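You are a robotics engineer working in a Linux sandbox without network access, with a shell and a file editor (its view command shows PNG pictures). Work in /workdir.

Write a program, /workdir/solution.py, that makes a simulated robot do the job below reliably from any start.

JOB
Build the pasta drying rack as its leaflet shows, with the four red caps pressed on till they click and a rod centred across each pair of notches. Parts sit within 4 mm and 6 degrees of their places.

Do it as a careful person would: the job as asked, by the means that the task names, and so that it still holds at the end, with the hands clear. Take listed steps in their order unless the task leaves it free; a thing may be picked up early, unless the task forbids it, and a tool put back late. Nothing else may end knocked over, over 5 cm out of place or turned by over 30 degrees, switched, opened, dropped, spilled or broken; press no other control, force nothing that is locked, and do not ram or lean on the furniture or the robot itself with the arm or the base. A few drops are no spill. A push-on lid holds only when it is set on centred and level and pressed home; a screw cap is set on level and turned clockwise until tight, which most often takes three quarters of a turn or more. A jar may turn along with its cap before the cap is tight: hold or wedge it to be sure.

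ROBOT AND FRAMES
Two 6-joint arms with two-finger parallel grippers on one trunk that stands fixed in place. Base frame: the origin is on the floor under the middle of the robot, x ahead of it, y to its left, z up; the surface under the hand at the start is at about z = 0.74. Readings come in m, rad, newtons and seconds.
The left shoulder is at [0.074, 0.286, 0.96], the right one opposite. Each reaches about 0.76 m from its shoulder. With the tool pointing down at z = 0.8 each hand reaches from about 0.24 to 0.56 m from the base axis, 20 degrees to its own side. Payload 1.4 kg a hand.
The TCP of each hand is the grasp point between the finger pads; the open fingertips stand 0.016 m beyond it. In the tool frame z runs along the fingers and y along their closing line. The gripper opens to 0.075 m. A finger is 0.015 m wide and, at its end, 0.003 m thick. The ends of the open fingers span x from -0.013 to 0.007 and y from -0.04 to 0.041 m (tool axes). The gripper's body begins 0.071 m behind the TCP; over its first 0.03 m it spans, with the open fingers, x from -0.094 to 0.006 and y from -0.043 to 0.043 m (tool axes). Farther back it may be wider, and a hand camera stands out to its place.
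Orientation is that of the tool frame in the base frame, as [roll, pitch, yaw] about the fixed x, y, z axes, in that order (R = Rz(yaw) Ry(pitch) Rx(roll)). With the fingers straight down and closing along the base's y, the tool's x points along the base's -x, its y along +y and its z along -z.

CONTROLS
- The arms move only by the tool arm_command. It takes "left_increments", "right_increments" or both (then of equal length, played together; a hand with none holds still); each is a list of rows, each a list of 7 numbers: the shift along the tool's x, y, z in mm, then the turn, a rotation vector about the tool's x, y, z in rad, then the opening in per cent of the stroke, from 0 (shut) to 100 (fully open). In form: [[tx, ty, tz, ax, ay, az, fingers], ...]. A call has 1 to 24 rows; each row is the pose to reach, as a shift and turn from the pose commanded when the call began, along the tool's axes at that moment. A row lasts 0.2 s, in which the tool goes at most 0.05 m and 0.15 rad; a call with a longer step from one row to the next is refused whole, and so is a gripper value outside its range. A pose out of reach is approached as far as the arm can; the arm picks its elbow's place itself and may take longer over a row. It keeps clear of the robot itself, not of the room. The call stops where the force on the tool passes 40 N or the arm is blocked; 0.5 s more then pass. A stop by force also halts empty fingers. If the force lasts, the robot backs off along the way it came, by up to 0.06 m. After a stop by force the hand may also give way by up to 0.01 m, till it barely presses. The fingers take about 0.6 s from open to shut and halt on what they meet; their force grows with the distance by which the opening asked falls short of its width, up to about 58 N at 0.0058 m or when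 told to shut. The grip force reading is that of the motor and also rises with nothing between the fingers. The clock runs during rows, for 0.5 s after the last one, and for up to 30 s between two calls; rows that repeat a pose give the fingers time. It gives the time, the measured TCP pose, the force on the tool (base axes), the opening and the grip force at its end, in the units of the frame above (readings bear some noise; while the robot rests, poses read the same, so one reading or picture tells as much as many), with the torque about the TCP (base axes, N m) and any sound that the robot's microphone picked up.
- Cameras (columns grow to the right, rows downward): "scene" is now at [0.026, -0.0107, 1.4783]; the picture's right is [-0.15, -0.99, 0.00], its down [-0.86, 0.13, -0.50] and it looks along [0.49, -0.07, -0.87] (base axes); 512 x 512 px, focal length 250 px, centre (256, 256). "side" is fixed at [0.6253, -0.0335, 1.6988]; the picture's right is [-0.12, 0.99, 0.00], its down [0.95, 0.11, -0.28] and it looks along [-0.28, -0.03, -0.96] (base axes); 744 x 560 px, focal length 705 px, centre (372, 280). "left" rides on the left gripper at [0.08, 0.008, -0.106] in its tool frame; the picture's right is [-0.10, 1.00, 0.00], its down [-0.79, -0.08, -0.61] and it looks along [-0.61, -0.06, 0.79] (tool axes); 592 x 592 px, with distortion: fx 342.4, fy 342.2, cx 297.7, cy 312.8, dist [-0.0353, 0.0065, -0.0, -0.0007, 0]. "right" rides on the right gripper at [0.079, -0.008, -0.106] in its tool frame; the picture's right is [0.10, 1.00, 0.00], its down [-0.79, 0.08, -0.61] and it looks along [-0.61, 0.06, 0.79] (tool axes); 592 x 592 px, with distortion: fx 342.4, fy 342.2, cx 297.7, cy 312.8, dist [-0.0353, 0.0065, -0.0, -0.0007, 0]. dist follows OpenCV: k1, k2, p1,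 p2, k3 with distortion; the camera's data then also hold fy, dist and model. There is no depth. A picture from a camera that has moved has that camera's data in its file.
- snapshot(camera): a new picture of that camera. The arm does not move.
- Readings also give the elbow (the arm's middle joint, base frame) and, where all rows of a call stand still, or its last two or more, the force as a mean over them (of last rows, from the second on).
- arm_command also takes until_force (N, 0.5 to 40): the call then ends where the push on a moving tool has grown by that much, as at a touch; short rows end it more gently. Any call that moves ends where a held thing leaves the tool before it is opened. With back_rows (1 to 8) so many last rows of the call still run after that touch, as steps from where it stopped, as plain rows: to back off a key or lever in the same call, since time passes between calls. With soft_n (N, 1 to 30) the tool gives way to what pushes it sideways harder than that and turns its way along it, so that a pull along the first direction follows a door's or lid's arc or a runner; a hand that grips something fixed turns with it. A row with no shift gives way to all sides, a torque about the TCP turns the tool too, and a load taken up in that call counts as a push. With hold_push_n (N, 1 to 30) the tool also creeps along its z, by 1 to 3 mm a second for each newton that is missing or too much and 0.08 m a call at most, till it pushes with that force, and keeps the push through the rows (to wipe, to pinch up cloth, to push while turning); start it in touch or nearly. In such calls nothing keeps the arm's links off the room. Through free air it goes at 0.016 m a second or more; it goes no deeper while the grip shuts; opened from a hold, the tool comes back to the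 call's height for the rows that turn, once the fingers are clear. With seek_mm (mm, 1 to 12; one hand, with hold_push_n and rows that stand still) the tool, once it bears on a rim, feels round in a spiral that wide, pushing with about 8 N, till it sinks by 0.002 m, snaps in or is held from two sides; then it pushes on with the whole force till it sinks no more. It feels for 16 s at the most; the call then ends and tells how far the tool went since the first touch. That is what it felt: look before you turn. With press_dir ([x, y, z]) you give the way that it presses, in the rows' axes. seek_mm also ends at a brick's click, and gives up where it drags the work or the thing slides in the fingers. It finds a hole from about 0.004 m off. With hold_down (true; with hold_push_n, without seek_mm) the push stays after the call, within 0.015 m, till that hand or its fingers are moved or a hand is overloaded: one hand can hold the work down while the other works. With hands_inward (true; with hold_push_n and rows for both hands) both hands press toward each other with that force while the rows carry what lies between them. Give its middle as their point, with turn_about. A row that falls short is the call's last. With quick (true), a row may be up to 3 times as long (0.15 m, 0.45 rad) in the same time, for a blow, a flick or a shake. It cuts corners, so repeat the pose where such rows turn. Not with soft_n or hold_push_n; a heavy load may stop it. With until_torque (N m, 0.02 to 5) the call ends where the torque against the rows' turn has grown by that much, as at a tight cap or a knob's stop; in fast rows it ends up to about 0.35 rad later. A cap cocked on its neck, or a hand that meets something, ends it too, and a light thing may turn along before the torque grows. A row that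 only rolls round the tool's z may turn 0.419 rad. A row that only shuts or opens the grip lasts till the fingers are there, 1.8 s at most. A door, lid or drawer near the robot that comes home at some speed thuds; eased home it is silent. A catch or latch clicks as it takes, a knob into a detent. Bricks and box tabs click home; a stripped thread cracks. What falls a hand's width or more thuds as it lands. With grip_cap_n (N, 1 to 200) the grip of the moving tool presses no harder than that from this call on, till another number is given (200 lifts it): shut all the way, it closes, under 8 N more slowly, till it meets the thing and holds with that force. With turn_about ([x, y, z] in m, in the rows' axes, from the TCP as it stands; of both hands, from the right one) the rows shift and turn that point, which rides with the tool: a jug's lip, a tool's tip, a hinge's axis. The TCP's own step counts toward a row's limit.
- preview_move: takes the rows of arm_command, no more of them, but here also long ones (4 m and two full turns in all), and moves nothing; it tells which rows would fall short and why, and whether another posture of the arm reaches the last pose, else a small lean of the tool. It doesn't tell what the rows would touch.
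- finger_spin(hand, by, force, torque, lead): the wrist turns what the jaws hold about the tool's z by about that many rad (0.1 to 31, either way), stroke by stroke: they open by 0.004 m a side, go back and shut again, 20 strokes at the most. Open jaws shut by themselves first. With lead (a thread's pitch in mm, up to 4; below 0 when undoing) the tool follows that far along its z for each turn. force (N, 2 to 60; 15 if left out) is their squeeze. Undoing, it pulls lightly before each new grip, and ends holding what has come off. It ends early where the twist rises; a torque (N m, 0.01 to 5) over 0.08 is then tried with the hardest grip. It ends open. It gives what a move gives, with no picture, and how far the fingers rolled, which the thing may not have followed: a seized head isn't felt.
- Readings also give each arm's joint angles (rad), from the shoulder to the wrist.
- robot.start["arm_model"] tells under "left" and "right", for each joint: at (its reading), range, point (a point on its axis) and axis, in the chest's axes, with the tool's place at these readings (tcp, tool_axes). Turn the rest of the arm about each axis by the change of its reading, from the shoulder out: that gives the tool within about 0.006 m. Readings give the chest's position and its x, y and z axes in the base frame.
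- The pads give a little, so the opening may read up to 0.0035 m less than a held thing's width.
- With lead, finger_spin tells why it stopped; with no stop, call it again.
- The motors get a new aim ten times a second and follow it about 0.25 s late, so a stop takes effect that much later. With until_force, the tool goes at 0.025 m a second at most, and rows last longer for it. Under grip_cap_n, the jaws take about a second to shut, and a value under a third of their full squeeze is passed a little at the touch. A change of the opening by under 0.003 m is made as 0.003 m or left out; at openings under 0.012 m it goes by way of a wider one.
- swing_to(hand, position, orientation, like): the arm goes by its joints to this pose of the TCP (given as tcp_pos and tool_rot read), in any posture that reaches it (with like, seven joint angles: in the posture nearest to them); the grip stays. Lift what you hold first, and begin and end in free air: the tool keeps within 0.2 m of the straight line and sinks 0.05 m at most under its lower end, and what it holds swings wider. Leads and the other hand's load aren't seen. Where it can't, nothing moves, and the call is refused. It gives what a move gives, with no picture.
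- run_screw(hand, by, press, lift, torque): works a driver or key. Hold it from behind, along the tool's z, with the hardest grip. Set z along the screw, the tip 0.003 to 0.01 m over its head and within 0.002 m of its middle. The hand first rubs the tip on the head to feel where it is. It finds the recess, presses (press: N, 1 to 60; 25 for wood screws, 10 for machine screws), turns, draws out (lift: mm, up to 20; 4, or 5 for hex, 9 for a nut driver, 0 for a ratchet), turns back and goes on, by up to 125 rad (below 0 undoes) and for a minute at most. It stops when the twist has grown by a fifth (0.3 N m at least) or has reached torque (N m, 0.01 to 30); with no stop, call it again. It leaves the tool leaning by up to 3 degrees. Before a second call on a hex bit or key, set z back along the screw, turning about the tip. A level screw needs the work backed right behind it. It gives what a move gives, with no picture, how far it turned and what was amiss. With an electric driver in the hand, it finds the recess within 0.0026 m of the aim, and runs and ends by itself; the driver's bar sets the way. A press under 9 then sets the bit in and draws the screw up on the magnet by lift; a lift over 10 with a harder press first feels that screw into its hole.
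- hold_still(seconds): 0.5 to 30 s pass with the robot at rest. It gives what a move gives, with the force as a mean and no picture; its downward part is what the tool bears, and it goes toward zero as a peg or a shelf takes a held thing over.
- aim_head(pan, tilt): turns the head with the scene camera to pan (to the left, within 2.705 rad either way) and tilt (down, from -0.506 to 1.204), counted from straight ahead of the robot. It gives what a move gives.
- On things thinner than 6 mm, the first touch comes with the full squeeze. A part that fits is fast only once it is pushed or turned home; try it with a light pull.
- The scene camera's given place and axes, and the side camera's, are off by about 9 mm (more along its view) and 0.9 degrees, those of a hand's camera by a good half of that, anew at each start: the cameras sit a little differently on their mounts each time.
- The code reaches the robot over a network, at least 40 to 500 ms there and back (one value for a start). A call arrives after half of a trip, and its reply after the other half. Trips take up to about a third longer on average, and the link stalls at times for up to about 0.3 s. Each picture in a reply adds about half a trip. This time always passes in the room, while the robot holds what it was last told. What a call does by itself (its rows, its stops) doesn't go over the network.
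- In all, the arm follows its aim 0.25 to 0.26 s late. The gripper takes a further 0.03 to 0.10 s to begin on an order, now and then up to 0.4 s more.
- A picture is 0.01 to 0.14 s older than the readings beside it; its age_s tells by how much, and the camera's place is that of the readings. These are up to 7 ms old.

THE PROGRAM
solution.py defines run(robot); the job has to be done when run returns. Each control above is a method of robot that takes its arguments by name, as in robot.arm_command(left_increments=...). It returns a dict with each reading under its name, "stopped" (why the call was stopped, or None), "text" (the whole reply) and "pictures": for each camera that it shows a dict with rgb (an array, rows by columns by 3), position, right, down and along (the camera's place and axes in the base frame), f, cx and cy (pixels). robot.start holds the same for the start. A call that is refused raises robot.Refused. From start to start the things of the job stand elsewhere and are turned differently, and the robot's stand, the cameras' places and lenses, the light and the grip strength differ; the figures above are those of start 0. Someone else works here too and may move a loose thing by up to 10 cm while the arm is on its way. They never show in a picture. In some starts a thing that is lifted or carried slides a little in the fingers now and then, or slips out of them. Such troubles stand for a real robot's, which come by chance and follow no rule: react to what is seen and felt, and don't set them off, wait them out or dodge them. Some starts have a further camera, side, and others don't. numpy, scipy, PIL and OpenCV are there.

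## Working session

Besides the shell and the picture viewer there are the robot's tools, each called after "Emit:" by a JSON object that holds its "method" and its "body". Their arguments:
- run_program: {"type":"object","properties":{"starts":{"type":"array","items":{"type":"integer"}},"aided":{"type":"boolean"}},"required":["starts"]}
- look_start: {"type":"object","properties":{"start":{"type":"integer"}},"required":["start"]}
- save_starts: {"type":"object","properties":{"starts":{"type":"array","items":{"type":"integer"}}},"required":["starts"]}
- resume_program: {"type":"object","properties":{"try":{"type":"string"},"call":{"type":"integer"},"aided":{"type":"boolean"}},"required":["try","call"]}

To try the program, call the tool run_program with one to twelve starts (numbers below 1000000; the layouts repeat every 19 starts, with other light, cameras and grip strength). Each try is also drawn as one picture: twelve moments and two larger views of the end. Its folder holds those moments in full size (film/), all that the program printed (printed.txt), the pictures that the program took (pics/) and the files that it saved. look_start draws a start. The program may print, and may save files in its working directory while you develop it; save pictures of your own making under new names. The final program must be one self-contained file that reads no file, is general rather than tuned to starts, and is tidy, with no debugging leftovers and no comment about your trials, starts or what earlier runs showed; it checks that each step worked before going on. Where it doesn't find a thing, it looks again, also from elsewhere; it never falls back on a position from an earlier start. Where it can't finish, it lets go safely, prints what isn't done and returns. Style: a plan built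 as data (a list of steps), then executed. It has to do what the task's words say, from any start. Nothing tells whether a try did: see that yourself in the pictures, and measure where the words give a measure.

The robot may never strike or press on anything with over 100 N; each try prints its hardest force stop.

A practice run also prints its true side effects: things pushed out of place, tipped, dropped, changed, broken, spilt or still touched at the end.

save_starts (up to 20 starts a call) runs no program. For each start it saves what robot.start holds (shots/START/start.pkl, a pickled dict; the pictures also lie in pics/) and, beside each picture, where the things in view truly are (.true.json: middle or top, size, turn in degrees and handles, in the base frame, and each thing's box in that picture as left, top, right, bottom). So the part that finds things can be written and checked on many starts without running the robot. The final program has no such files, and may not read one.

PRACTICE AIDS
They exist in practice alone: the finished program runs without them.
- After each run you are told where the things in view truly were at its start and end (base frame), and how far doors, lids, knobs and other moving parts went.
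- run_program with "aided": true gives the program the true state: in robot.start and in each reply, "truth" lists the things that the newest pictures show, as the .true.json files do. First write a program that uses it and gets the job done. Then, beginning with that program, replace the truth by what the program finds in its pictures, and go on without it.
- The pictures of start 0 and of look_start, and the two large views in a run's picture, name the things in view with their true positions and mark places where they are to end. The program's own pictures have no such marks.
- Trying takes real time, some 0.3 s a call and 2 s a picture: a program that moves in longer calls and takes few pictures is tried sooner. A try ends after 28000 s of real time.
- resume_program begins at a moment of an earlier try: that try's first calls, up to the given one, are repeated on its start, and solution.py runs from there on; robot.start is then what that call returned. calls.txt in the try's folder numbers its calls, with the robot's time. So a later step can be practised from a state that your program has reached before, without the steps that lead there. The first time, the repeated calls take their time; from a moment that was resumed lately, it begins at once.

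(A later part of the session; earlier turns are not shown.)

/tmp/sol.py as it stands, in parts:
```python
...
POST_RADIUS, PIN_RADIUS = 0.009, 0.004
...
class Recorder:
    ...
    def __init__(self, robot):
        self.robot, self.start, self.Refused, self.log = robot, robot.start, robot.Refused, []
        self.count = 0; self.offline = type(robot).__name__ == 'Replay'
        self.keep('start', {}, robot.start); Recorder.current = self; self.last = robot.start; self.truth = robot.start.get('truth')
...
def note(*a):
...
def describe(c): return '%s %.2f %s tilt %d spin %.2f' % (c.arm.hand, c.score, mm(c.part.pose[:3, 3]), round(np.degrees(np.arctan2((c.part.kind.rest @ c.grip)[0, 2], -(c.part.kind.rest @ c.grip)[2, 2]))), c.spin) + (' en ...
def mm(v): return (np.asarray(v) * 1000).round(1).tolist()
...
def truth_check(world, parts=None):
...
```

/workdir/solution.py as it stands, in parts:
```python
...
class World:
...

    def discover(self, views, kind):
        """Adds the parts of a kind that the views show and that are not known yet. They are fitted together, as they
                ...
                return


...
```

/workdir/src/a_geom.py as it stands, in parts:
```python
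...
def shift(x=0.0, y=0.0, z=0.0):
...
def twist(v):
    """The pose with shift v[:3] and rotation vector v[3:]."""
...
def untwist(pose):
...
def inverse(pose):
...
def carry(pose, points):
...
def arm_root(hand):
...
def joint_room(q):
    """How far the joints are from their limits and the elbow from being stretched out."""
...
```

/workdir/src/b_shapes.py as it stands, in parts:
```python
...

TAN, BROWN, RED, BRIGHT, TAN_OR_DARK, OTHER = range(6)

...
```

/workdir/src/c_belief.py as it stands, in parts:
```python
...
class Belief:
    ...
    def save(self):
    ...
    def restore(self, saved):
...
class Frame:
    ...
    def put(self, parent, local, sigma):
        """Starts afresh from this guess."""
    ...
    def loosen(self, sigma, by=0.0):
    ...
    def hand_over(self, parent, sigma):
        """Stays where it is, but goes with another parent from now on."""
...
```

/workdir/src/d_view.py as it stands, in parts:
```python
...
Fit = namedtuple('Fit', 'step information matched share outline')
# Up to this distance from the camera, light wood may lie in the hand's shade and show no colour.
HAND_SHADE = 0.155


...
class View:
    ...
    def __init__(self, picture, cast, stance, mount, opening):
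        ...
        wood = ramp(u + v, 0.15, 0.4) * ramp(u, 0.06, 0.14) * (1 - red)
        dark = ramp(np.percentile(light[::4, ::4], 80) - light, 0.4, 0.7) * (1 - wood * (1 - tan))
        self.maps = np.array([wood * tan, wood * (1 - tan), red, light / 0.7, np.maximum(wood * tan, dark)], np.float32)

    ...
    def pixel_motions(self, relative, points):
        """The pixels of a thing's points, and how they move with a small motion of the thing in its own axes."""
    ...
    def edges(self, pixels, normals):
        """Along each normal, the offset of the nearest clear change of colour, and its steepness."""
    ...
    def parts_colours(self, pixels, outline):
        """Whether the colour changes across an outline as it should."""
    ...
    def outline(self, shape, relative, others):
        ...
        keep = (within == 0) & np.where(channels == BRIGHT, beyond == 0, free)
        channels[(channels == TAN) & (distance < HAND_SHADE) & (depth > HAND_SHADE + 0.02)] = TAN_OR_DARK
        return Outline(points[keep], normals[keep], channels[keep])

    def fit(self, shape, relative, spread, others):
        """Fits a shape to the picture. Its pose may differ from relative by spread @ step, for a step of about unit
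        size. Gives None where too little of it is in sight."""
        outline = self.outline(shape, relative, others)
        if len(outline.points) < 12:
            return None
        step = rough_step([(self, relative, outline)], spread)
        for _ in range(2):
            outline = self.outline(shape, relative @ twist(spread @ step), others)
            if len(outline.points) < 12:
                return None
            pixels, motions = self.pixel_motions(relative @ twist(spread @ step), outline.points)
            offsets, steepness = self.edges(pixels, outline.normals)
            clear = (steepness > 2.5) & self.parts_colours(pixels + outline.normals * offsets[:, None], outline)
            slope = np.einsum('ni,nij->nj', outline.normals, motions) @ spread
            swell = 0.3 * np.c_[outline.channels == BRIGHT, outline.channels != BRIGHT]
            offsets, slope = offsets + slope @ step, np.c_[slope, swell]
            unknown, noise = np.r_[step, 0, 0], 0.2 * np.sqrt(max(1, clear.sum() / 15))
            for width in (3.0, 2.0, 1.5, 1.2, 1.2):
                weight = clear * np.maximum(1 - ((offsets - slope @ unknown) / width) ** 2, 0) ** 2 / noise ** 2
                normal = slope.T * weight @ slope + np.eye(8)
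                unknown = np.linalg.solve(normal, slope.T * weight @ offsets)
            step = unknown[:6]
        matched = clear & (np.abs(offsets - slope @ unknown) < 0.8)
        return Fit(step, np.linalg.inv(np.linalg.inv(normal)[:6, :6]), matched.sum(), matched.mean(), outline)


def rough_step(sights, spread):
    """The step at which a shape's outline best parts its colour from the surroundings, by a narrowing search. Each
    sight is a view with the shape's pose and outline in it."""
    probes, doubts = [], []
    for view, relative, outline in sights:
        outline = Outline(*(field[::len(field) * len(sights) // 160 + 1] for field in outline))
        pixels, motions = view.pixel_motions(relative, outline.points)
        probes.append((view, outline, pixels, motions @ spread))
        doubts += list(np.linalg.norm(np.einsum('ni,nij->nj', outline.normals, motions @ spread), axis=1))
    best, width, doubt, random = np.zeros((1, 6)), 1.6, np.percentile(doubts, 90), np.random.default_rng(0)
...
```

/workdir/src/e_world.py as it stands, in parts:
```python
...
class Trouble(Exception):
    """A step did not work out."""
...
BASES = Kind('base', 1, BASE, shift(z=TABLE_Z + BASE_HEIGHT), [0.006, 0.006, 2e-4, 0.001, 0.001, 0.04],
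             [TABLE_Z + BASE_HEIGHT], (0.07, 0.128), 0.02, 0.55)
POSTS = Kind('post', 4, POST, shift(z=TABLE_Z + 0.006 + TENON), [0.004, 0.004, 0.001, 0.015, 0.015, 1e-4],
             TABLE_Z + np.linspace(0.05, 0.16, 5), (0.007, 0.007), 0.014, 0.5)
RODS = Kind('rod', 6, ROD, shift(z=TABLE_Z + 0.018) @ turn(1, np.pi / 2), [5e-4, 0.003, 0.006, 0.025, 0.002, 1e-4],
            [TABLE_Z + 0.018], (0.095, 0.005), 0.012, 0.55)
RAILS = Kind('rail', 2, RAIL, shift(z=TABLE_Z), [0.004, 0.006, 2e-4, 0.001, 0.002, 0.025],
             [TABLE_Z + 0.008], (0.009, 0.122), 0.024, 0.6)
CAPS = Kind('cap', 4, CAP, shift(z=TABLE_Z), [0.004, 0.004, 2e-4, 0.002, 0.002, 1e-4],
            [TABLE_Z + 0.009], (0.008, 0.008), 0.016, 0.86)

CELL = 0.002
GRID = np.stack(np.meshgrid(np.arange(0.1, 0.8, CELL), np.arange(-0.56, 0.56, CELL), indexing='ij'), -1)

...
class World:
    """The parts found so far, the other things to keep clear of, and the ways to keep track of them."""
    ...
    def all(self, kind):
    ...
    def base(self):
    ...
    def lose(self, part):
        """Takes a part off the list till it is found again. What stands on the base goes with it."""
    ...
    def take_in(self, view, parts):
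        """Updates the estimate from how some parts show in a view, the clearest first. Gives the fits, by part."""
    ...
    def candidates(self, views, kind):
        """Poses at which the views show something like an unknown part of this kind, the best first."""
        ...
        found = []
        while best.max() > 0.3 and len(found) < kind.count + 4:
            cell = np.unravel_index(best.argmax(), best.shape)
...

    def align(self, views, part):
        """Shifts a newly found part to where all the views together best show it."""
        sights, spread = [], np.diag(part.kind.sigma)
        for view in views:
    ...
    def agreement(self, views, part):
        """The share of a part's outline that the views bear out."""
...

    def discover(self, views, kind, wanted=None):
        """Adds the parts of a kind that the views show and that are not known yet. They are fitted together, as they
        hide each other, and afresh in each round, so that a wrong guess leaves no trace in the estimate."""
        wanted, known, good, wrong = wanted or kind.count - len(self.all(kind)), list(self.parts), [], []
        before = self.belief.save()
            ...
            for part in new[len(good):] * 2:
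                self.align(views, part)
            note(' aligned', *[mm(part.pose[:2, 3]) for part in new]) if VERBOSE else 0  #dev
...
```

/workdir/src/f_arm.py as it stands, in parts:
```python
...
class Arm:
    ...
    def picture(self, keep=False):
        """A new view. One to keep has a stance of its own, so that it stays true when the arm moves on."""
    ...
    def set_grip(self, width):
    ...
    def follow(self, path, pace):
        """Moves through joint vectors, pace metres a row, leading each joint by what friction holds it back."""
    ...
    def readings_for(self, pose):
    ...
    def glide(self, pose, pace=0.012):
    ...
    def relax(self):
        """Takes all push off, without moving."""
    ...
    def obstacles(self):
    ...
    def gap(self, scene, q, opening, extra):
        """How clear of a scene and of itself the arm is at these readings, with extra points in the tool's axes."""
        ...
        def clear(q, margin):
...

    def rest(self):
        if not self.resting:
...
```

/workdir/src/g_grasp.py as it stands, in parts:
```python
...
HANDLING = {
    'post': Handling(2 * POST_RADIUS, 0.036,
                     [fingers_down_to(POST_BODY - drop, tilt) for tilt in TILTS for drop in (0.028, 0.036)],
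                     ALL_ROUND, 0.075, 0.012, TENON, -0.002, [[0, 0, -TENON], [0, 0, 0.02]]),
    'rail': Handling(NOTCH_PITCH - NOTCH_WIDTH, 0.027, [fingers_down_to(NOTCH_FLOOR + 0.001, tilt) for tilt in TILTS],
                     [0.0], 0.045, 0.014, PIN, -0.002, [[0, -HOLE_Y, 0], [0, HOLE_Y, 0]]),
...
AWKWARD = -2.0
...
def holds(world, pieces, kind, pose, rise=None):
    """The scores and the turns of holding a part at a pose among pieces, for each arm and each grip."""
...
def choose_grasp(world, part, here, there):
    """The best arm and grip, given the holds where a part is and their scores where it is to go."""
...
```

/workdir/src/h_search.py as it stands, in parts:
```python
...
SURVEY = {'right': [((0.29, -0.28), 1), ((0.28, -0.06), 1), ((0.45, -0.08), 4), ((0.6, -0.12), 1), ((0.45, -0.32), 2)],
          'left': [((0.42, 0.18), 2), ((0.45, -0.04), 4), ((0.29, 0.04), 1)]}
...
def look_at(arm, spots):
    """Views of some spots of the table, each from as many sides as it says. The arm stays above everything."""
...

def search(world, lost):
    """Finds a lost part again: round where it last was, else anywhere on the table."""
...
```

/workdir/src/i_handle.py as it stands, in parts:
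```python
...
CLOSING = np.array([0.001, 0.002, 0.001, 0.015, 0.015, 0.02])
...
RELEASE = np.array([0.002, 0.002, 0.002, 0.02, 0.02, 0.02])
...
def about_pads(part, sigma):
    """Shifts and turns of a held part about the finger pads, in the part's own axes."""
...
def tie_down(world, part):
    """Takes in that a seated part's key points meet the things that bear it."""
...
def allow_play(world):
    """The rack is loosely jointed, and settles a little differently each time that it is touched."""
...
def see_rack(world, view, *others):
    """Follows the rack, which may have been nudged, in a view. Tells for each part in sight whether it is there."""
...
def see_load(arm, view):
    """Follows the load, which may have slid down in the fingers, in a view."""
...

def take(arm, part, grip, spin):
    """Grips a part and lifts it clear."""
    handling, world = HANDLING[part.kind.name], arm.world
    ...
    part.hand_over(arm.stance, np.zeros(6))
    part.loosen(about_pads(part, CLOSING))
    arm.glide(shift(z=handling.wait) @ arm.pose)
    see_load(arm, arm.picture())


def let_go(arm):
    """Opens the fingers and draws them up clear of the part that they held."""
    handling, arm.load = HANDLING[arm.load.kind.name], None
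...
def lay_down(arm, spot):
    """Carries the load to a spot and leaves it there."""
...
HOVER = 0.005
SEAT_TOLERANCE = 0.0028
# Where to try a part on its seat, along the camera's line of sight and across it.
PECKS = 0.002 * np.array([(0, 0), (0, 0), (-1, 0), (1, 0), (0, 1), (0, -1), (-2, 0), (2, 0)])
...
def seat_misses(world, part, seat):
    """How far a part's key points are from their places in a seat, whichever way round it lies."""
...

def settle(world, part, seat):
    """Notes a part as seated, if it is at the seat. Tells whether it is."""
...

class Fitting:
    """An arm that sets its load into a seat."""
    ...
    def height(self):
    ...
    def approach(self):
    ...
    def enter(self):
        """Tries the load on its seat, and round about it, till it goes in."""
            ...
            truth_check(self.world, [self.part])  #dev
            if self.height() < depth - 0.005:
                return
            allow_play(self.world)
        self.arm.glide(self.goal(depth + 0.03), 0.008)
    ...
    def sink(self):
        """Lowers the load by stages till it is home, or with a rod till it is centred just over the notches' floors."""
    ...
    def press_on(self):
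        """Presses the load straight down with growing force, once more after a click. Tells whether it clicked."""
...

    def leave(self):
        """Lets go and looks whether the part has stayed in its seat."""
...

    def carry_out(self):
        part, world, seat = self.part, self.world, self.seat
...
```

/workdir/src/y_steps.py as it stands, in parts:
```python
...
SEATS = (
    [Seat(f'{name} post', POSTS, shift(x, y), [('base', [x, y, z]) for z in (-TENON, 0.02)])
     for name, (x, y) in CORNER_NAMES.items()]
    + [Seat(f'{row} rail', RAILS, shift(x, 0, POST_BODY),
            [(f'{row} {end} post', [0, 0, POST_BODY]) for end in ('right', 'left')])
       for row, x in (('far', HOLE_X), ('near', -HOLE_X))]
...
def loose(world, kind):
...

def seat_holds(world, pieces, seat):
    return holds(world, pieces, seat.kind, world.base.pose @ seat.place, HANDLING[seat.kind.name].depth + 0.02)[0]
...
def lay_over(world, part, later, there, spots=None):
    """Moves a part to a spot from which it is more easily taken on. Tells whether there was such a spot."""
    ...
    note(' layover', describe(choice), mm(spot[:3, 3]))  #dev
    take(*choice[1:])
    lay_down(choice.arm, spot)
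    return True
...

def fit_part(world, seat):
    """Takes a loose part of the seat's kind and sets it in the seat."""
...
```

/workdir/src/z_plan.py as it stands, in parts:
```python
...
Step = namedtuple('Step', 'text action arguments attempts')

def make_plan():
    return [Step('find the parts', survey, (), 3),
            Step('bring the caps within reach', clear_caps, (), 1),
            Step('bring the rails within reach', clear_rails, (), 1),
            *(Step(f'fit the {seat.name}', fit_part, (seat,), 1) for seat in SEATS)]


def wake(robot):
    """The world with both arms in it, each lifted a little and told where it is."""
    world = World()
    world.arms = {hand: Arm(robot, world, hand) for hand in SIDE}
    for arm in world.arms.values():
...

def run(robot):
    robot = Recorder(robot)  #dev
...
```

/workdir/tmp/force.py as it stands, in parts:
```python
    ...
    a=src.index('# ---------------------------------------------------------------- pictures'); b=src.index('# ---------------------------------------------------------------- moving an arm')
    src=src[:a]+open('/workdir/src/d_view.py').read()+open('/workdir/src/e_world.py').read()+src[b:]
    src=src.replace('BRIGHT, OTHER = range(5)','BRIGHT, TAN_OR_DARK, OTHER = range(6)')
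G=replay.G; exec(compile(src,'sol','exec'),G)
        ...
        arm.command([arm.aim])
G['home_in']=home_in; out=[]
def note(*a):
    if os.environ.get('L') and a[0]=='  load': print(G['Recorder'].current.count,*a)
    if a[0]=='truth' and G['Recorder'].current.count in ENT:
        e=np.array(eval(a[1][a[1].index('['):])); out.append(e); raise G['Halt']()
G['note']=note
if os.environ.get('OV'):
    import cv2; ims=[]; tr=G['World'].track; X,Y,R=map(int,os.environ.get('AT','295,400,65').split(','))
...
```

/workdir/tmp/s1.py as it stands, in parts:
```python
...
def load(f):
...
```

```bash
cd /workdir && python3 - <<'E'
p='src/i_handle.py'; s=open(p).read()
s=s.replace('''def take(arm, part, grip, spin):
    """Grips a part and lifts it clear."""''','''def take_hold(arm, part, grip, spin):
    """Grips a part where it is."""''')
s=s.replace('''    part.loosen(about_pads(part, CLOSING))
    arm.glide(shift(z=handling.wait) @ arm.pose)
    see_load(arm, arm.picture())
''','''    part.loosen(about_pads(part, CLOSING))


def lift(arm):
    arm.glide(shift(z=HANDLING[arm.load.kind.name].wait) @ arm.pose)
    see_load(arm, arm.picture())
''')
a=s.index("def settle"); b=s.index("class Fitting")
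s=s[:a]+'''def has_entered(world, part, seat):
    misses = seat_misses(world, part, seat)
    return misses[:, 2].max() < HANDLING[seat.kind.name].depth - 0.005 and np.abs(misses[:, :2]).max() < 0.01


def sits_right(world, part, seat):
    note('  left', mm(seat_misses(world, part, seat)))  #dev
    return (np.abs(seat_misses(world, part, seat)) < SEAT_TOLERANCE[seat.kind.name]).all()


def note_seated(world, part, seat):
    part.hand_over(world.base, np.zeros(6))
    part.seat, world.seated[seat.name] = seat, part
    tie_down(world, part)
    truth_check(world, [part])  #dev


'''+s[b:]
s=s.replace("SEAT_TOLERANCE = 0.0028\n","""SEAT_TOLERANCE = {'post': [0.005, 0.005, 0.003], 'rail': [0.005, 0.005, 0.003], 'cap': [0.005, 0.005, 0.0015],
                  'rod': [0.0026, 0.004, 0.003]}
""")
s=s.replace("            if self.height() < depth - 0.005:\n                return\n","            if has_entered(self.world, self.part, self.seat):\n                return\n")
a=s.index("    def leave(self)")
s=s[:a]+'''    def finish(self):
        """Brings the entered load home, lets go, and looks whether it has stayed in its seat."""
        arm, part, world = self.arm, self.part, self.world
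        clicked = self.press_on() if part.kind is CAPS else self.sink()
        if part.kind is not RODS:
            arm.relax()
        part.hand_over(world.base, RELEASE)
        let_go(arm)
        allow_play(world)
        if not see_rack(world, arm.picture(), part).get(part) and not clicked:
            world.lose(part)
            raise Trouble(f'the {part.kind.name} is not seen in its seat')
        if not sits_right(world, part, self.seat) and not clicked:
            raise Trouble(f'the {part.kind.name} does not sit right')
        note_seated(world, part, self.seat)
'''
open(p,'w').write(s)

p='src/y_steps.py'; s=open(p).read()
s=s.replace("    take(*choice[1:])\n    lay_down","    take_hold(*choice[1:])\n    lift(choice.arm)\n    lay_down")
a=s.index("def fit_part")
s=s[:a]+'''def choose_part(world, seat):
    """The best grasp of a loose part for a seat. One that lies on the rack comes first, one out of reach is moved."""
    for _ in range(3):
        pieces, parts = world.pieces(), loose(world, seat.kind)
        parts = [part for part in parts if on_rack(world, part)] or parts
        there = seat_holds(world, world.pieces([part for part in parts if on_rack(world, part)]), seat)
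        choices = [choose_grasp(world, part, holds(world, pieces, part.kind, part.pose), there) for part in parts]
        choices.sort(key=lambda choice: -choice.score)
        if choices[0].score > AWKWARD or seat.kind not in (RAILS, CAPS) or not any(
                lay_over(world, choice.part, world.pieces([choice.part]), there) for choice in choices):
            break
    if choices[0].score == -np.inf:
        raise Trouble(f'no arm can bring a {seat.kind.name} there')
    note(' choice', describe(choices[0]))  #dev
    return choices[0]


def fit_part(world, seat):
    """Sets a part in a seat: the one in hand, the one that is there already, or the handiest loose one."""
    if seat.name in world.seated:
        return
    for part in loose(world, seat.kind):
        if not part.parent or part.parent is world.base:
            if has_entered(world, part, seat) and sits_right(world, part, seat):
                return note_seated(world, part, seat)
    arm = next((arm for arm in world.arms.values() if arm.load), None)
    if not arm:
        _, arm, part, grip, spin = choose_part(world, seat)
        take_hold(arm, part, grip, spin)
        if has_entered(world, part, seat):
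            return Fitting(arm, seat).finish()
        lift(arm)
    fitting = Fitting(arm, seat)
    fitting.approach()
    fitting.enter()
    fitting.finish()


def check_rack(world):
    """Looks the rack over from several sides, and refits what is not in its seat."""
    views = [view for arm in world.arms.values() for view in look_at(arm, [(world.base.pose[:2, 3], 2)])]
    allow_play(world)
    for view in views:
        see_rack(world, view)
    amiss = [seat for seat in SEATS if not in_place(world, views, seat)]
    for seat in amiss:
        part = world.seated.pop(seat.name)
        part.seat = None
        world.lose(part)
    if amiss:
        raise Trouble(f'not in place: {", ".join(seat.name for seat in amiss)}')


def in_place(world, views, seat):
    part = world.seated[seat.name]
    note('  check', seat.name, world.agreement(views, part), mm(seat_misses(world, part, seat)))  #dev
    return True
'''
s=s.replace('''def seat_holds(''','''def on_rack(world, part):
    x, y, z = carry(inverse(world.base.pose), part.pose[:3, 3])
    return abs(x) < 0.1 and abs(y) < 0.14 and (z > 0.1 or part.kind is POSTS)


def seat_holds(''')
open(p,'w').write(s)

p='src/h_search.py'; s=open(p).read()
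a=s.index("def search")
s=s[:a]+'''def search(world, part):
    """Finds a lost part again: round where it last was, else anywhere on the table."""
    spot, views = part.pose[:2, 3], []
    arms = sorted((arm for arm in world.arms.values() if not arm.load),
                  key=lambda arm: np.linalg.norm(arm_root(arm.hand)[:2, 3] - spot))
    for arm, spots in [(arm, [(spot, 4)]) for arm in arms] + [(arm, SURVEY[arm.hand]) for arm in arms]:
        world.searches += 1
        new = look_at(arm, spots)
        views += new
        if new and world.find_again(views, part):
            truth_check(world, [part])  #dev
            return
    raise Trouble(f'a {part.kind.name} is not found again')
'''
open(p,'w').write(s)

p='src/e_world.py'; s=open(p).read()
s=s.replace("def discover(self, views, kind, wanted=None):","def discover(self, views, kind):").replace("wanted or kind.count","kind.count")
s=s.replace('''    def align(self, views, part):
        """Shifts a newly found part to where all the views together best show it."""
        sights, spread = [], np.diag(part.kind.sigma)''','''    def align(self, views, part, sigma):
        """Shifts a newly found part to where all the views together best show it."""
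        sights, spread = [], np.diag(sigma)''').replace("self.align(views, part)","self.align(views, part, kind.sigma)")
s+='''
    def find_again(self, views, part):
        """Tries a lost part where it last was and wherever the views show something like it. Tells if it is found."""
        kind, known, before, options = part.kind, self.parts, self.belief.save(), []
        guesses = [(part.pose, kind.sigma if kind is BASES else ANY_WAY)]
        guesses += [(pose, kind.sigma) for pose in self.candidates(views, kind)[:3]]
        self.parts = known + (list(self.seated.values()) if kind is BASES else [part])
        for pose, sigma in guesses:
            self.belief.restore(before)
            part.put(None, pose, np.multiply(sigma, 0.5))
            for _ in range(2):
                self.align(views, part, sigma)
            for view in views:
                self.take_in(view, [part])
            options.append((self.agreement(views, part), part.anchor, self.belief.save()))
            note('  guess', mm(untwist(pose)), mm(untwist(part.pose)), options[-1][0])  #dev
        share, anchor, saved = max(options, key=lambda option: option[0])
        found = share > max(kind.agreement, 0.7)
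        part.anchor = anchor if found else guesses[0][0]
        self.belief.restore(saved if found else before)
        if found:
            self.lost.remove(part)
        else:
            self.parts = known
            part.put(None, *guesses[0])
        return found
'''
s=s.replace("CELL = 0.002\n","ANY_WAY = np.repeat([0.003, 0.03], 3)\nCELL = 0.002\n")
open(p,'w').write(s)

p='src/z_plan.py'; s=open(p).read()
a=s.index("def make_plan"); b=s.index("def wake")
s=s[:a]+'''def make_plan():
    return [Step('find the parts', survey, (), 3),
            Step('bring the caps within reach', clear_caps, (), 4),
            Step('bring the rails within reach', clear_rails, (), 4),
            *(Step(f'fit the {seat.name}', fit_part, (seat,), 5) for seat in SEATS),
            Step('check the rack', check_rack, (), 1)]


'''+s[b:]
a=s.index("def carry_out"); b=s.index("def run(")
s=s[:a]+'''def recover(world):
    """After trouble: notes what has left the fingers, draws the empty hands up, and finds what is lost."""
    for arm in world.arms.values():
        if arm.load and arm.opening < PIN_RADIUS:
            world.lose(arm.load)
            arm.load = None
        if not arm.load and not arm.resting:
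            arm.draw_up()
    for part in list(world.lost):
        search(world, part)


def carry_out(world, step):
    for attempt in range(step.attempts):
        try:
            if attempt:
                recover(world)
            step.action(world, *step.arguments)
            return True
        except Trouble as trouble:
            print(f'{step.text}: {trouble}')
            note('TROUBLE', step.text, trouble)  #dev
    return False


'''+s[b:]
open(p,'w').write(s)

p='src/f_arm.py'; s=open(p).read()
s=s.replace('''    def rest(self):''','''    def draw_up(self):
        """Lets the empty fingers go of whatever they may touch, and lifts them as far as there is room."""
        if self.grip < self.opening + 0.004:
            self.set_grip(self.opening + 0.01)
        scene, way, none = self.obstacles(), [self.q], np.zeros((0, 3))
        needed = min(self.gap(scene, self.q, self.opening, none) - 0.002, 0.003)
        for rise in np.arange(0.02, 0.09, 0.02):
            q = self.stance.readings_for(shift(z=rise) @ self.pose)
            if joint_room(q) < 0 or self.gap(scene, q, self.opening, none) < needed:
                break
            way.append(q)
        self.follow(way, 0.012)

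    def rest(self):''')
open(p,'w').write(s)
E
python3 build.py && cat src/y_steps.py | sed -n 20,75p
```

```text
2008 lines

def seats_for(kind):
    return [seat for seat in SEATS if seat.kind is kind]


def loose(world, kind):
    return [part for part in world.all(kind) if not part.seat]


def on_rack(world, part):
    x, y, z = carry(inverse(world.base.pose), part.pose[:3, 3])
    return abs(x) < 0.1 and abs(y) < 0.14 and (z > 0.1 or part.kind is POSTS)


def seat_holds(world, pieces, seat):
    return holds(world, pieces, seat.kind, world.base.pose @ seat.place, HANDLING[seat.kind.name].depth + 0.02)[0]


def foresee(world, seat, without):
    """The pieces that will stand about when it comes to a seat, but for the rails that lie loose now."""
    filled = itertools.takewhile(lambda other: other is not seat and other.kind is not CAPS, SEATS)
    return world.pieces(world.all(POSTS) + world.all(RAILS) + [without]) + [
        (other.kind.shape, world.base.pose @ other.place) for other in filled]


def within_reach(world, part, later, there, rise=None):
    here = holds(world, later + [(part.shape, part.pose)], part.kind, part.pose, rise)
    return choose_grasp(world, part, here, there).score > AWKWARD


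def lay_over(world, part, later, there, spots=None):
    """Moves a part to a spot from which it is more easily taken on. Tells whether there was such a spot."""
    now = world.pieces([part])
    _, choice, spot = choose_layover(world, part, spots or free_spots(world, now, part.kind), now, later, there)
    if not choice or np.linalg.norm((spot - part.pose)[:3, 3]) < 0.01:
        return False
    note(' layover', describe(choice), mm(spot[:3, 3]))  #dev
    take_hold(*choice[1:])
    lift(choice.arm)
    lay_down(choice.arm, spot)
    return True


def clear_caps(world):
    """Fetches the caps that the rack would stand in the way of."""
    seat = seats_for(CAPS)[-1]
    for cap in loose(world, CAPS):
        later = foresee(world, seat, cap)
        there = seat_holds(world, later, seat)
        if not within_reach(world, cap, later, there, 0.15):
            lay_over(world, cap, later, there)


def clear_rails(world):
    """Moves the rails out from under the trunk, if the posts would stand in the way of doing that later."""
    first, second = sorted(loose(world, RAILS), key=lambda rail: -rail.pose[0, 3])
```

```bash
cd /workdir && python3 - <<'E'
p='src/y_steps.py'; s=open(p).read()
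s=s.replace('''def clear_caps(world):
    """Fetches the caps that the rack would stand in the way of."""
''','''def put_back(world):
    for arm in world.arms.values():
        if arm.load:
            lay_down(arm, arm.load.origin)


def clear_caps(world):
    """Fetches the caps that the rack would stand in the way of."""
    put_back(world)
''')
s=s.replace('''way of doing that later."""
''','''way of doing that later."""
    put_back(world)
''')
s+='''

def withdraw(world):
    """Puts down what the hands hold and takes them out of the way."""
    put_back(world)
    for arm in world.arms.values():
        arm.rest()
'''
open(p,'w').write(s)
p='src/z_plan.py'; s=open(p).read()
s=s.replace("            Step('check the rack', check_rack, (), 1)]","            Step('check the rack', check_rack, (), 1),\n            Step('take the hands away', withdraw, (), 2)]")
s=s.replace("        except Trouble as trouble:","        except (Trouble, world.refused) as trouble:")
s=s.replace("    world = World()\n","    world = World(robot.Refused)\n")
open(p,'w').write(s)
s=open(p).read().replace("world.refused","robot.Refused").replace("World(robot.Refused)","World()").replace("def carry_out(world, step)","def carry_out(robot, world, step)").replace("carry_out(world, step)","carry_out(robot, world, step)")
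open(p,'w').write(s)
E
python3 build.py; cat src/z_plan.py | sed -n 1,80p; OMP_NUM_THREADS=1 python3 replay.py 022_start3 0 4 | cut -c1-150 | tail -22
```

```text
2024 lines

# ---------------------------------------------------------------- the plan

Step = namedtuple('Step', 'text action arguments attempts')


def make_plan():
    return [Step('find the parts', survey, (), 3),
            Step('bring the caps within reach', clear_caps, (), 4),
            Step('bring the rails within reach', clear_rails, (), 4),
            *(Step(f'fit the {seat.name}', fit_part, (seat,), 5) for seat in SEATS),
            Step('check the rack', check_rack, (), 1),
            Step('take the hands away', withdraw, (), 2)]


def wake(robot):
    """The world with both arms in it, each lifted a little and told where it is."""
    world = World()
    world.arms = {hand: Arm(robot, world, hand) for hand in SIDE}
    for arm in world.arms.values():
        arm.swing(arm.q - [0, 0.2, 0, 0, 0, 0])
    return world


def recover(world):
    """After trouble: notes what has left the fingers, draws the empty hands up, and finds what is lost."""
    for arm in world.arms.values():
        if arm.load and arm.opening < PIN_RADIUS:
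            world.lose(arm.load)
            arm.load = None
        if not arm.load and not arm.resting:
            arm.draw_up()
    for part in list(world.lost):
        search(world, part)


def carry_out(robot, world, step):
    for attempt in range(step.attempts):
        try:
            if attempt:
                recover(world)
            step.action(world, *step.arguments)
            return True
        except (Trouble, robot.Refused) as trouble:
            print(f'{step.text}: {trouble}')
            note('TROUBLE', step.text, trouble)  #dev
    return False


def run(robot):
    robot = Recorder(robot)  #dev
    plan = make_plan()
    world = wake(robot) if not RESUME else None
    for number, step in enumerate(plan):
        if RESUME and number < RESUME[1]: continue  #dev
        world = checkpoint(robot, world, number, step)  #dev
        if not carry_out(robot, world, step):
            print('Not done:', '; '.join(left.text for left in plan[number:]))
            break
    checkpoint(robot, world, len(plan), None)  #dev
[36] cap ([325.7, -225.7], 1.0) ([406.6, -314.6], 1.0) ([609.7, -56.4], 1.0) ([395.2, 337.2], 0.62)
[36] cap ([325.8, -225.7], 1.0) ([406.7, -314.5], 1.0) ([609.8, -56.4], 1.0) ([609.0, -145.0], 1.0)
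[36] truth rail[-0.8, 0.9, 0.1] rail[-0.5, 1.3, 0.2] rod[0.3, 0.9, -0.4] rod[0.0, 1.1, 0.3] rod[1.4, 1.1, -0.2] rod[0.5, 1.7, -0.3] rod[1.3, 1.3, -0.3
[36] ===== 1 bring the caps within reach clock 53.5 cpu 22.47
[36]  layover right -0.79 [609.8, -56.4, 740.7] tilt 32 spin 0.35 [287.0, 82.9, 739.9]
[44]   miss [[0.7, 1.1, 9.6]]
[46]   miss [[0.0, -1.2, 1.1]]
[49]   at grasp [1.7, 1.0, -0.1]
[50]   shut 20.3 [1.3, 1.1, -0.4]
[52]   load True [-3.2, 1.3, 6.6, -2.5, 60.3, 5.0] opening 20.3
[56]   rack o
[56]   load True [3.7, -0.4, -5.4, -0.8, -77.3, 0.1] opening 20.3
[58]   rack o
[58]   load True [-0.1, -0.0, -0.2, -0.6, -2.4, -2.2] opening 20.3
[58]   miss [[0.9, -0.2, 8.8], [0.9, -0.2, 8.8]]
[60]   rack .
[60]   load True [-0.0, 0.0, -0.1, 0.3, -0.4, -2.4] opening 20.3
[60]   miss [[2.7, 4.8, 6.2], [2.6, 4.7, 6.2]]
[62]   rack .
[62]   load True [0.0, -0.0, -0.0, -2.2, -4.3, -1.6] opening 20.3
[62]   miss [[1.6, 2.9, 0.5], [1.5, 2.9, 0.5]]
DIVERGED at 64 snapshot
```

```bash
cd /workdir && NEW=1 python3 tmp/ov.py 022_start3 0 2 3 4 49:300,290,75 52:300,290,75 56:300,290,75 2>&1 | tail -3
```

```text
(no output)
```

View /workdir/tmp/m.png

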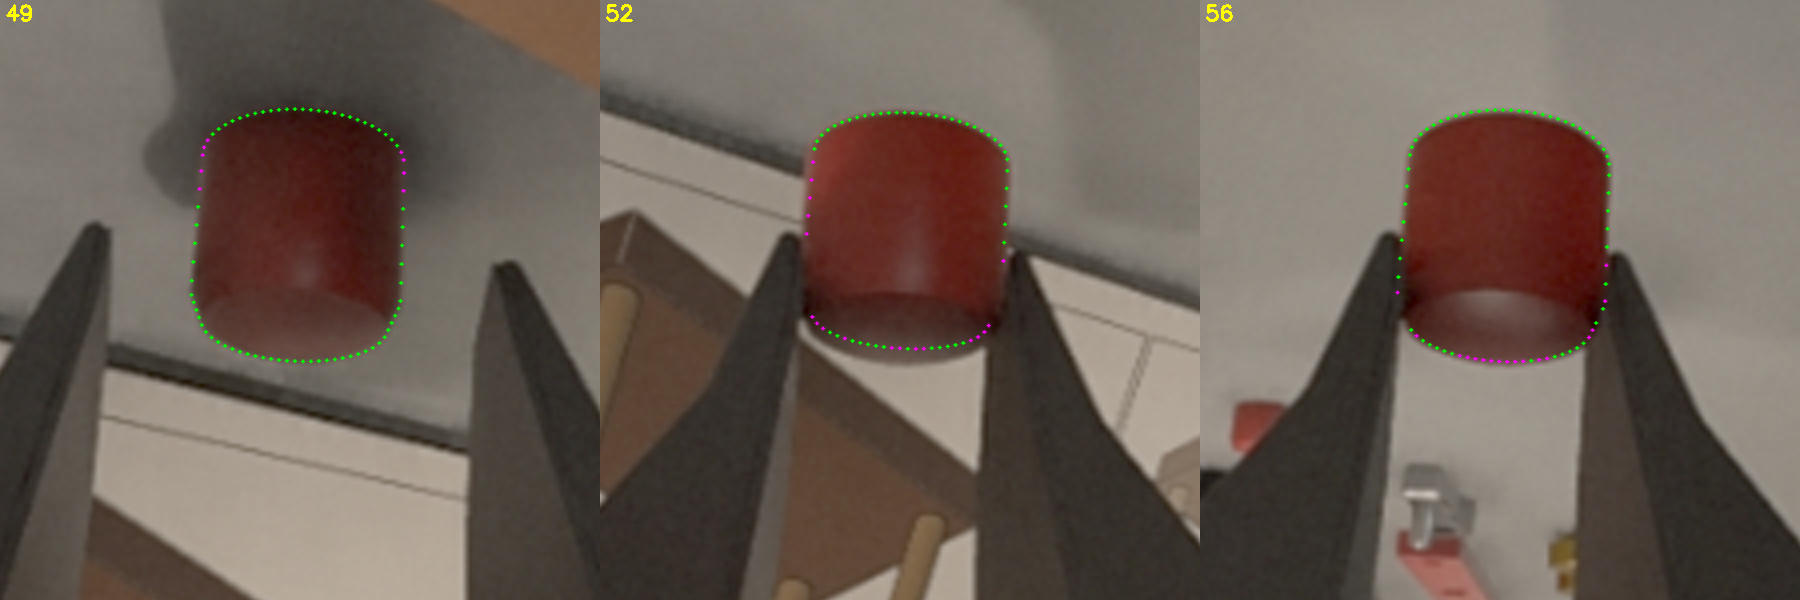

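```bash
cd /workdir && python3 - <<'E'
p='src/b_shapes.py'; s=open(p).read()
s=s.replace("TAN, BROWN, RED, BRIGHT, TAN_OR_DARK, OTHER = range(6)","TAN, RED, BROWN, BRIGHT, NEAR_TAN, NEAR_RED, OTHER = range(7)")
open(p,'w').write(s)
p='src/d_view.py'; s=open(p).read()
s=s.replace("# Up to this distance from the camera, light wood may lie in the hand's shade and show no colour.\nHAND_SHADE = 0.155\n","# Up to this distance from the camera, a part may lie in the hand's shade or glare and show no colour.\nNEAR = 0.16\n")
s=s.replace(''' * (1 - wood * (1 - tan))
        self.maps = np.array([wood * tan, wood * (1 - tan), red, light / 0.7, np.maximum(wood * tan, dark)], np.float32)''','''
        self.maps = np.array([wood * tan, red, wood * (1 - tan), light / 0.7, *np.maximum([wood * tan, red], dark)],
                             np.float32)''')
s=s.replace('''        channels[(channels == TAN) & (distance < HAND_SHADE) & (depth > HAND_SHADE + 0.02)] = TAN_OR_DARK
''','''        near = (channels < BROWN) & (distance < NEAR) & (depth > distance + 0.02) & (scene.colours[beyond] == OTHER)
        channels[near] += NEAR_TAN
''')
a=s.index("    def fit(self"); b=s.index("def rough_step")
s=s[:a]+'''    def fit(self, shape, relative, spread, others):
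        """Fits a shape to the picture. Its pose may differ from relative by spread @ step, for a step of about unit
        size. Gives None where too little of it is in sight."""
        outline = self.outline(shape, relative, others)
        if len(outline.points) < 12:
            return None
        fit = self.refine(shape, relative, spread, others, rough_step([(self, relative, outline)], spread))
        if not fit or fit.share < 0.92:
            stay = self.refine(shape, relative, spread, others, np.zeros(6))
            fit = stay if not fit or stay and stay.share > fit.share else fit
        return fit

    def refine(self, shape, relative, spread, others, step):
        """Draws a shape's outline onto the edges next to it. Blur may swell the outline and the holes a little."""
        for _ in range(2):
            outline = self.outline(shape, relative @ twist(spread @ step), others)
            if len(outline.points) < 12:
                return None
            pixels, motions = self.pixel_motions(relative @ twist(spread @ step), outline.points)
            offsets, steepness = self.edges(pixels, outline.normals)
            clear = (steepness > 2.5) & self.parts_colours(pixels + outline.normals * offsets[:, None], outline)
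            clear |= (steepness > 8) & (outline.channels >= NEAR_TAN)
            slope = np.einsum('ni,nij->nj', outline.normals, motions) @ spread
            swell = 0.3 * np.c_[outline.channels == BRIGHT, outline.channels != BRIGHT]
            offsets, slope = offsets + slope @ step, np.c_[slope, swell]
            unknown, noise = np.r_[step, 0, 0], 0.2 * np.sqrt(max(1, clear.sum() / 15))
            for width in (3.0, 2.0, 1.5, 1.2, 1.2):
                weight = clear * np.maximum(1 - ((offsets - slope @ unknown) / width) ** 2, 0) ** 2 / noise ** 2
                normal = slope.T * weight @ slope + np.eye(8)
                unknown = np.linalg.solve(normal, slope.T * weight @ offsets)
            step = unknown[:6]
        matched = clear & (np.abs(offsets - slope @ unknown) < 0.8)
        return Fit(step, np.linalg.inv(np.linalg.inv(normal)[:6, :6]), matched.sum(), matched.mean(), outline)


'''+s[b:]
open(p,'w').write(s)
p='tmp/force.py'; s=open(p).read()
s=s.replace("src.replace('BRIGHT, OTHER = range(5)','BRIGHT, TAN_OR_DARK, OTHER = range(6)')","src.replace('TAN, BROWN, RED, BRIGHT, OTHER = range(5)','TAN, RED, BROWN, BRIGHT, NEAR_TAN, NEAR_RED, OTHER = range(7)').replace('self.fixtures','self.fixtures')")
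s=s.replace("open('/workdir/src/e_world.py').read()","src[src.index('# ---------------------------------------------------------------- the parts and where they are'):b]")
s=s.replace("G['home_in']=home_in;","G['home_in']=home_in\nck=G['checkpoint']\ndef ck2(*a):\n    W=ck(*a)\n    for sh,_ in W.fixtures: sh.colour=G['OTHER']\n    return W\nG['checkpoint']=ck2;")
open(p,'w').write(s)
E
OMP_NUM_THREADS=1 python3 replay.py 022_start3 0 2 | cut -c1-150 | grep -E "load|====|Err"
for ss in "1 2 3" "4 5 6"; do (for s in $ss; do OMP_NUM_THREADS=1 python3 tmp/force.py 1 022_start$s "range(3,13)" 2>&1 | grep -E "RES|Error"; done > "tmp/o$ss.txt") & done; wait; cat "tmp/o1 2 3.txt" "tmp/o4 5 6.txt"
```

```text
[2] ===== 0 find the parts clock 1.9 cpu 0.3284
[36] ===== 1 bring the caps within reach clock 53.5 cpu 24.38
[52]   load True [0.2, 0.8, 0.1, -2.2, -13.6, 2.4] opening 20.3
IndexError: list index out of range
RES 1 022_start1 [0,0,0] [0,0,0] [1,0,0] [0,0,0]
RES 1 022_start2 [1,0,0] [0,-1,-1] [1,-1,0] [-1,0,0] [-1,0,0] [1,1,1] [-1,-1,0] [0,0,0]
RES 1 022_start3 [0,0,0] [0,1,-1] [2,1,-1] [2,0,-1] [1,0,0]
RES 1 022_start4 [1,0,0] [0,-1,-1] [0,0,-2] [-1,-1,0] [-1,0,0] [0,0,0] [-2,-1,0] [2,2,0] [0,0,101]
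RES 1 022_start5 [1,0,0] [1,0,-1] [0,1,0] [1,0,0] [1,-1,0] [1,-1,0] [0,0,103] [0,0,1] [0,0,1]
RES 1 022_start6 [2,1,0] [0,0,0] [1,1,-1] [0,0,-1] [-1,0,1] [13,108,36] [-1,-1,1] [0,0,1] [-2,1,0]
```

```bash
cd /workdir && OMP_NUM_THREADS=1 python3 replay.py 022_start3 0 2 | cut -c1-150 | tail -22
```

```text
[2] ===== 0 find the parts clock 1.9 cpu 0.3656
[36] sightings ['r', 'r', 'r', 'r', 'r', 'l', 'l', 'l', 'l', 'l', 'l']
[36] rail ([343.5, -37.3], 0.91) ([278.2, -73.5], 0.86)
[36] rod ([497.3, 137.8], 0.79) ([497.6, 165.0], 0.8) ([498.7, 192.1], 0.76) ([499.5, 273.6], 0.81) ([499.1, 219.2], 0.78) ([499.0, 246.4], 0.76)
[36] post ([404.0, -225.3], 0.73) ([455.9, -228.5], 0.71) ([507.9, -231.7], 0.72) ([560.1, -234.8], 0.7)
[36] cap ([395.8, 337.1], 0.59) ([325.1, -225.6], 1.0) ([405.8, -314.6], 1.0) ([609.4, -56.8], 1.0)
[36] cap ([325.0, -225.6], 1.0) ([405.7, -314.6], 1.0) ([609.3, -56.8], 1.0) ([395.7, 337.1], 0.6)
[36] cap ([325.0, -225.6], 1.0) ([405.7, -314.6], 1.0) ([609.3, -56.9], 1.0) ([608.5, -145.6], 1.0)
[36] truth rail[-0.8, 0.8, 0.2] rail[-0.5, 1.3, 0.3] rod[0.4, 0.9, -0.5] rod[0.1, 1.0, 0.2] rod[1.6, 1.1, -0.3] rod[0.6, 1.7, -0.3] rod[1.4, 1.3, -0.3
[36] ===== 1 bring the caps within reach clock 53.5 cpu 24.93
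[36]  layover right -0.78 [609.3, -56.9, 740.6] tilt 32 spin 0.35 [287.0, 83.2, 739.9]
[44]   miss [[0.7, 1.1, 9.5]]
[46]   miss [[0.1, -1.2, 1.1]]
[49]   at grasp [1.7, 1.0, -0.2]
[50]   shut 20.3 [1.3, 1.1, -0.4]
[52]   load True [0.2, 0.8, 0.1, -2.2, -13.6, 2.4] opening 20.3
DIVERGED at 54 swing_to
```

```bash
cd /workdir; ls; wc -l src/*; cat build.py
```

```text
build.py
pics
replay.py
runs
shots
solution.py
src
start0
tmp
   157 src/a_geom.py
   162 src/b_shapes.py
   146 src/c_belief.py
   245 src/d_view.py
   287 src/e_world.py
    69 src/exp_common.py
   251 src/f_arm.py
    94 src/g_grasp.py
    92 src/h_search.py
   293 src/i_handle.py
    66 src/x_dev.py
   159 src/y_steps.py
    60 src/z_plan.py
    10 src/zz_dev.py
  2091 total
"""build.py [final] [resume=RUN:STEP] [stop=N] [out=file]"""
import glob, sys, re
def source(final=False):
    files = sorted(f for f in glob.glob('/workdir/src/*.py') if 'exp_common' not in f and not (final and f.endswith('_dev.py')))
    text = '\n'.join(open(f).read() for f in files)
    if final:
        text = ''.join(l for l in text.splitlines(True) if not l.rstrip().endswith('#dev'))
        text = text.replace(' if not RESUME else None', '')
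    return text
if __name__ == '__main__':
    a = dict(x.split('=') if '=' in x else (x, 1) for x in sys.argv[1:])
    text = source('final' in a)
    if 'resume' in a:
        run, step = a['resume'].split(':'); path = '/workdir/runs/%s/state%02d.pkl' % (run, int(step))
        text = text.replace('RESUME = None', 'RESUME = (%r, %d)' % (path, int(step)))
        print([l for l in open('/workdir/runs/%s/notes.txt' % run) if '===== %d ' % int(step) in l])
    if 'stop' in a: text = text.replace('STOP_AT = 99', 'STOP_AT = %s' % a['stop'])
    compile(text, 'solution.py', 'exec'); open(a.get('out', '/workdir/solution.py'), 'w').write(text); print(len(text.splitlines()), 'lines')
```

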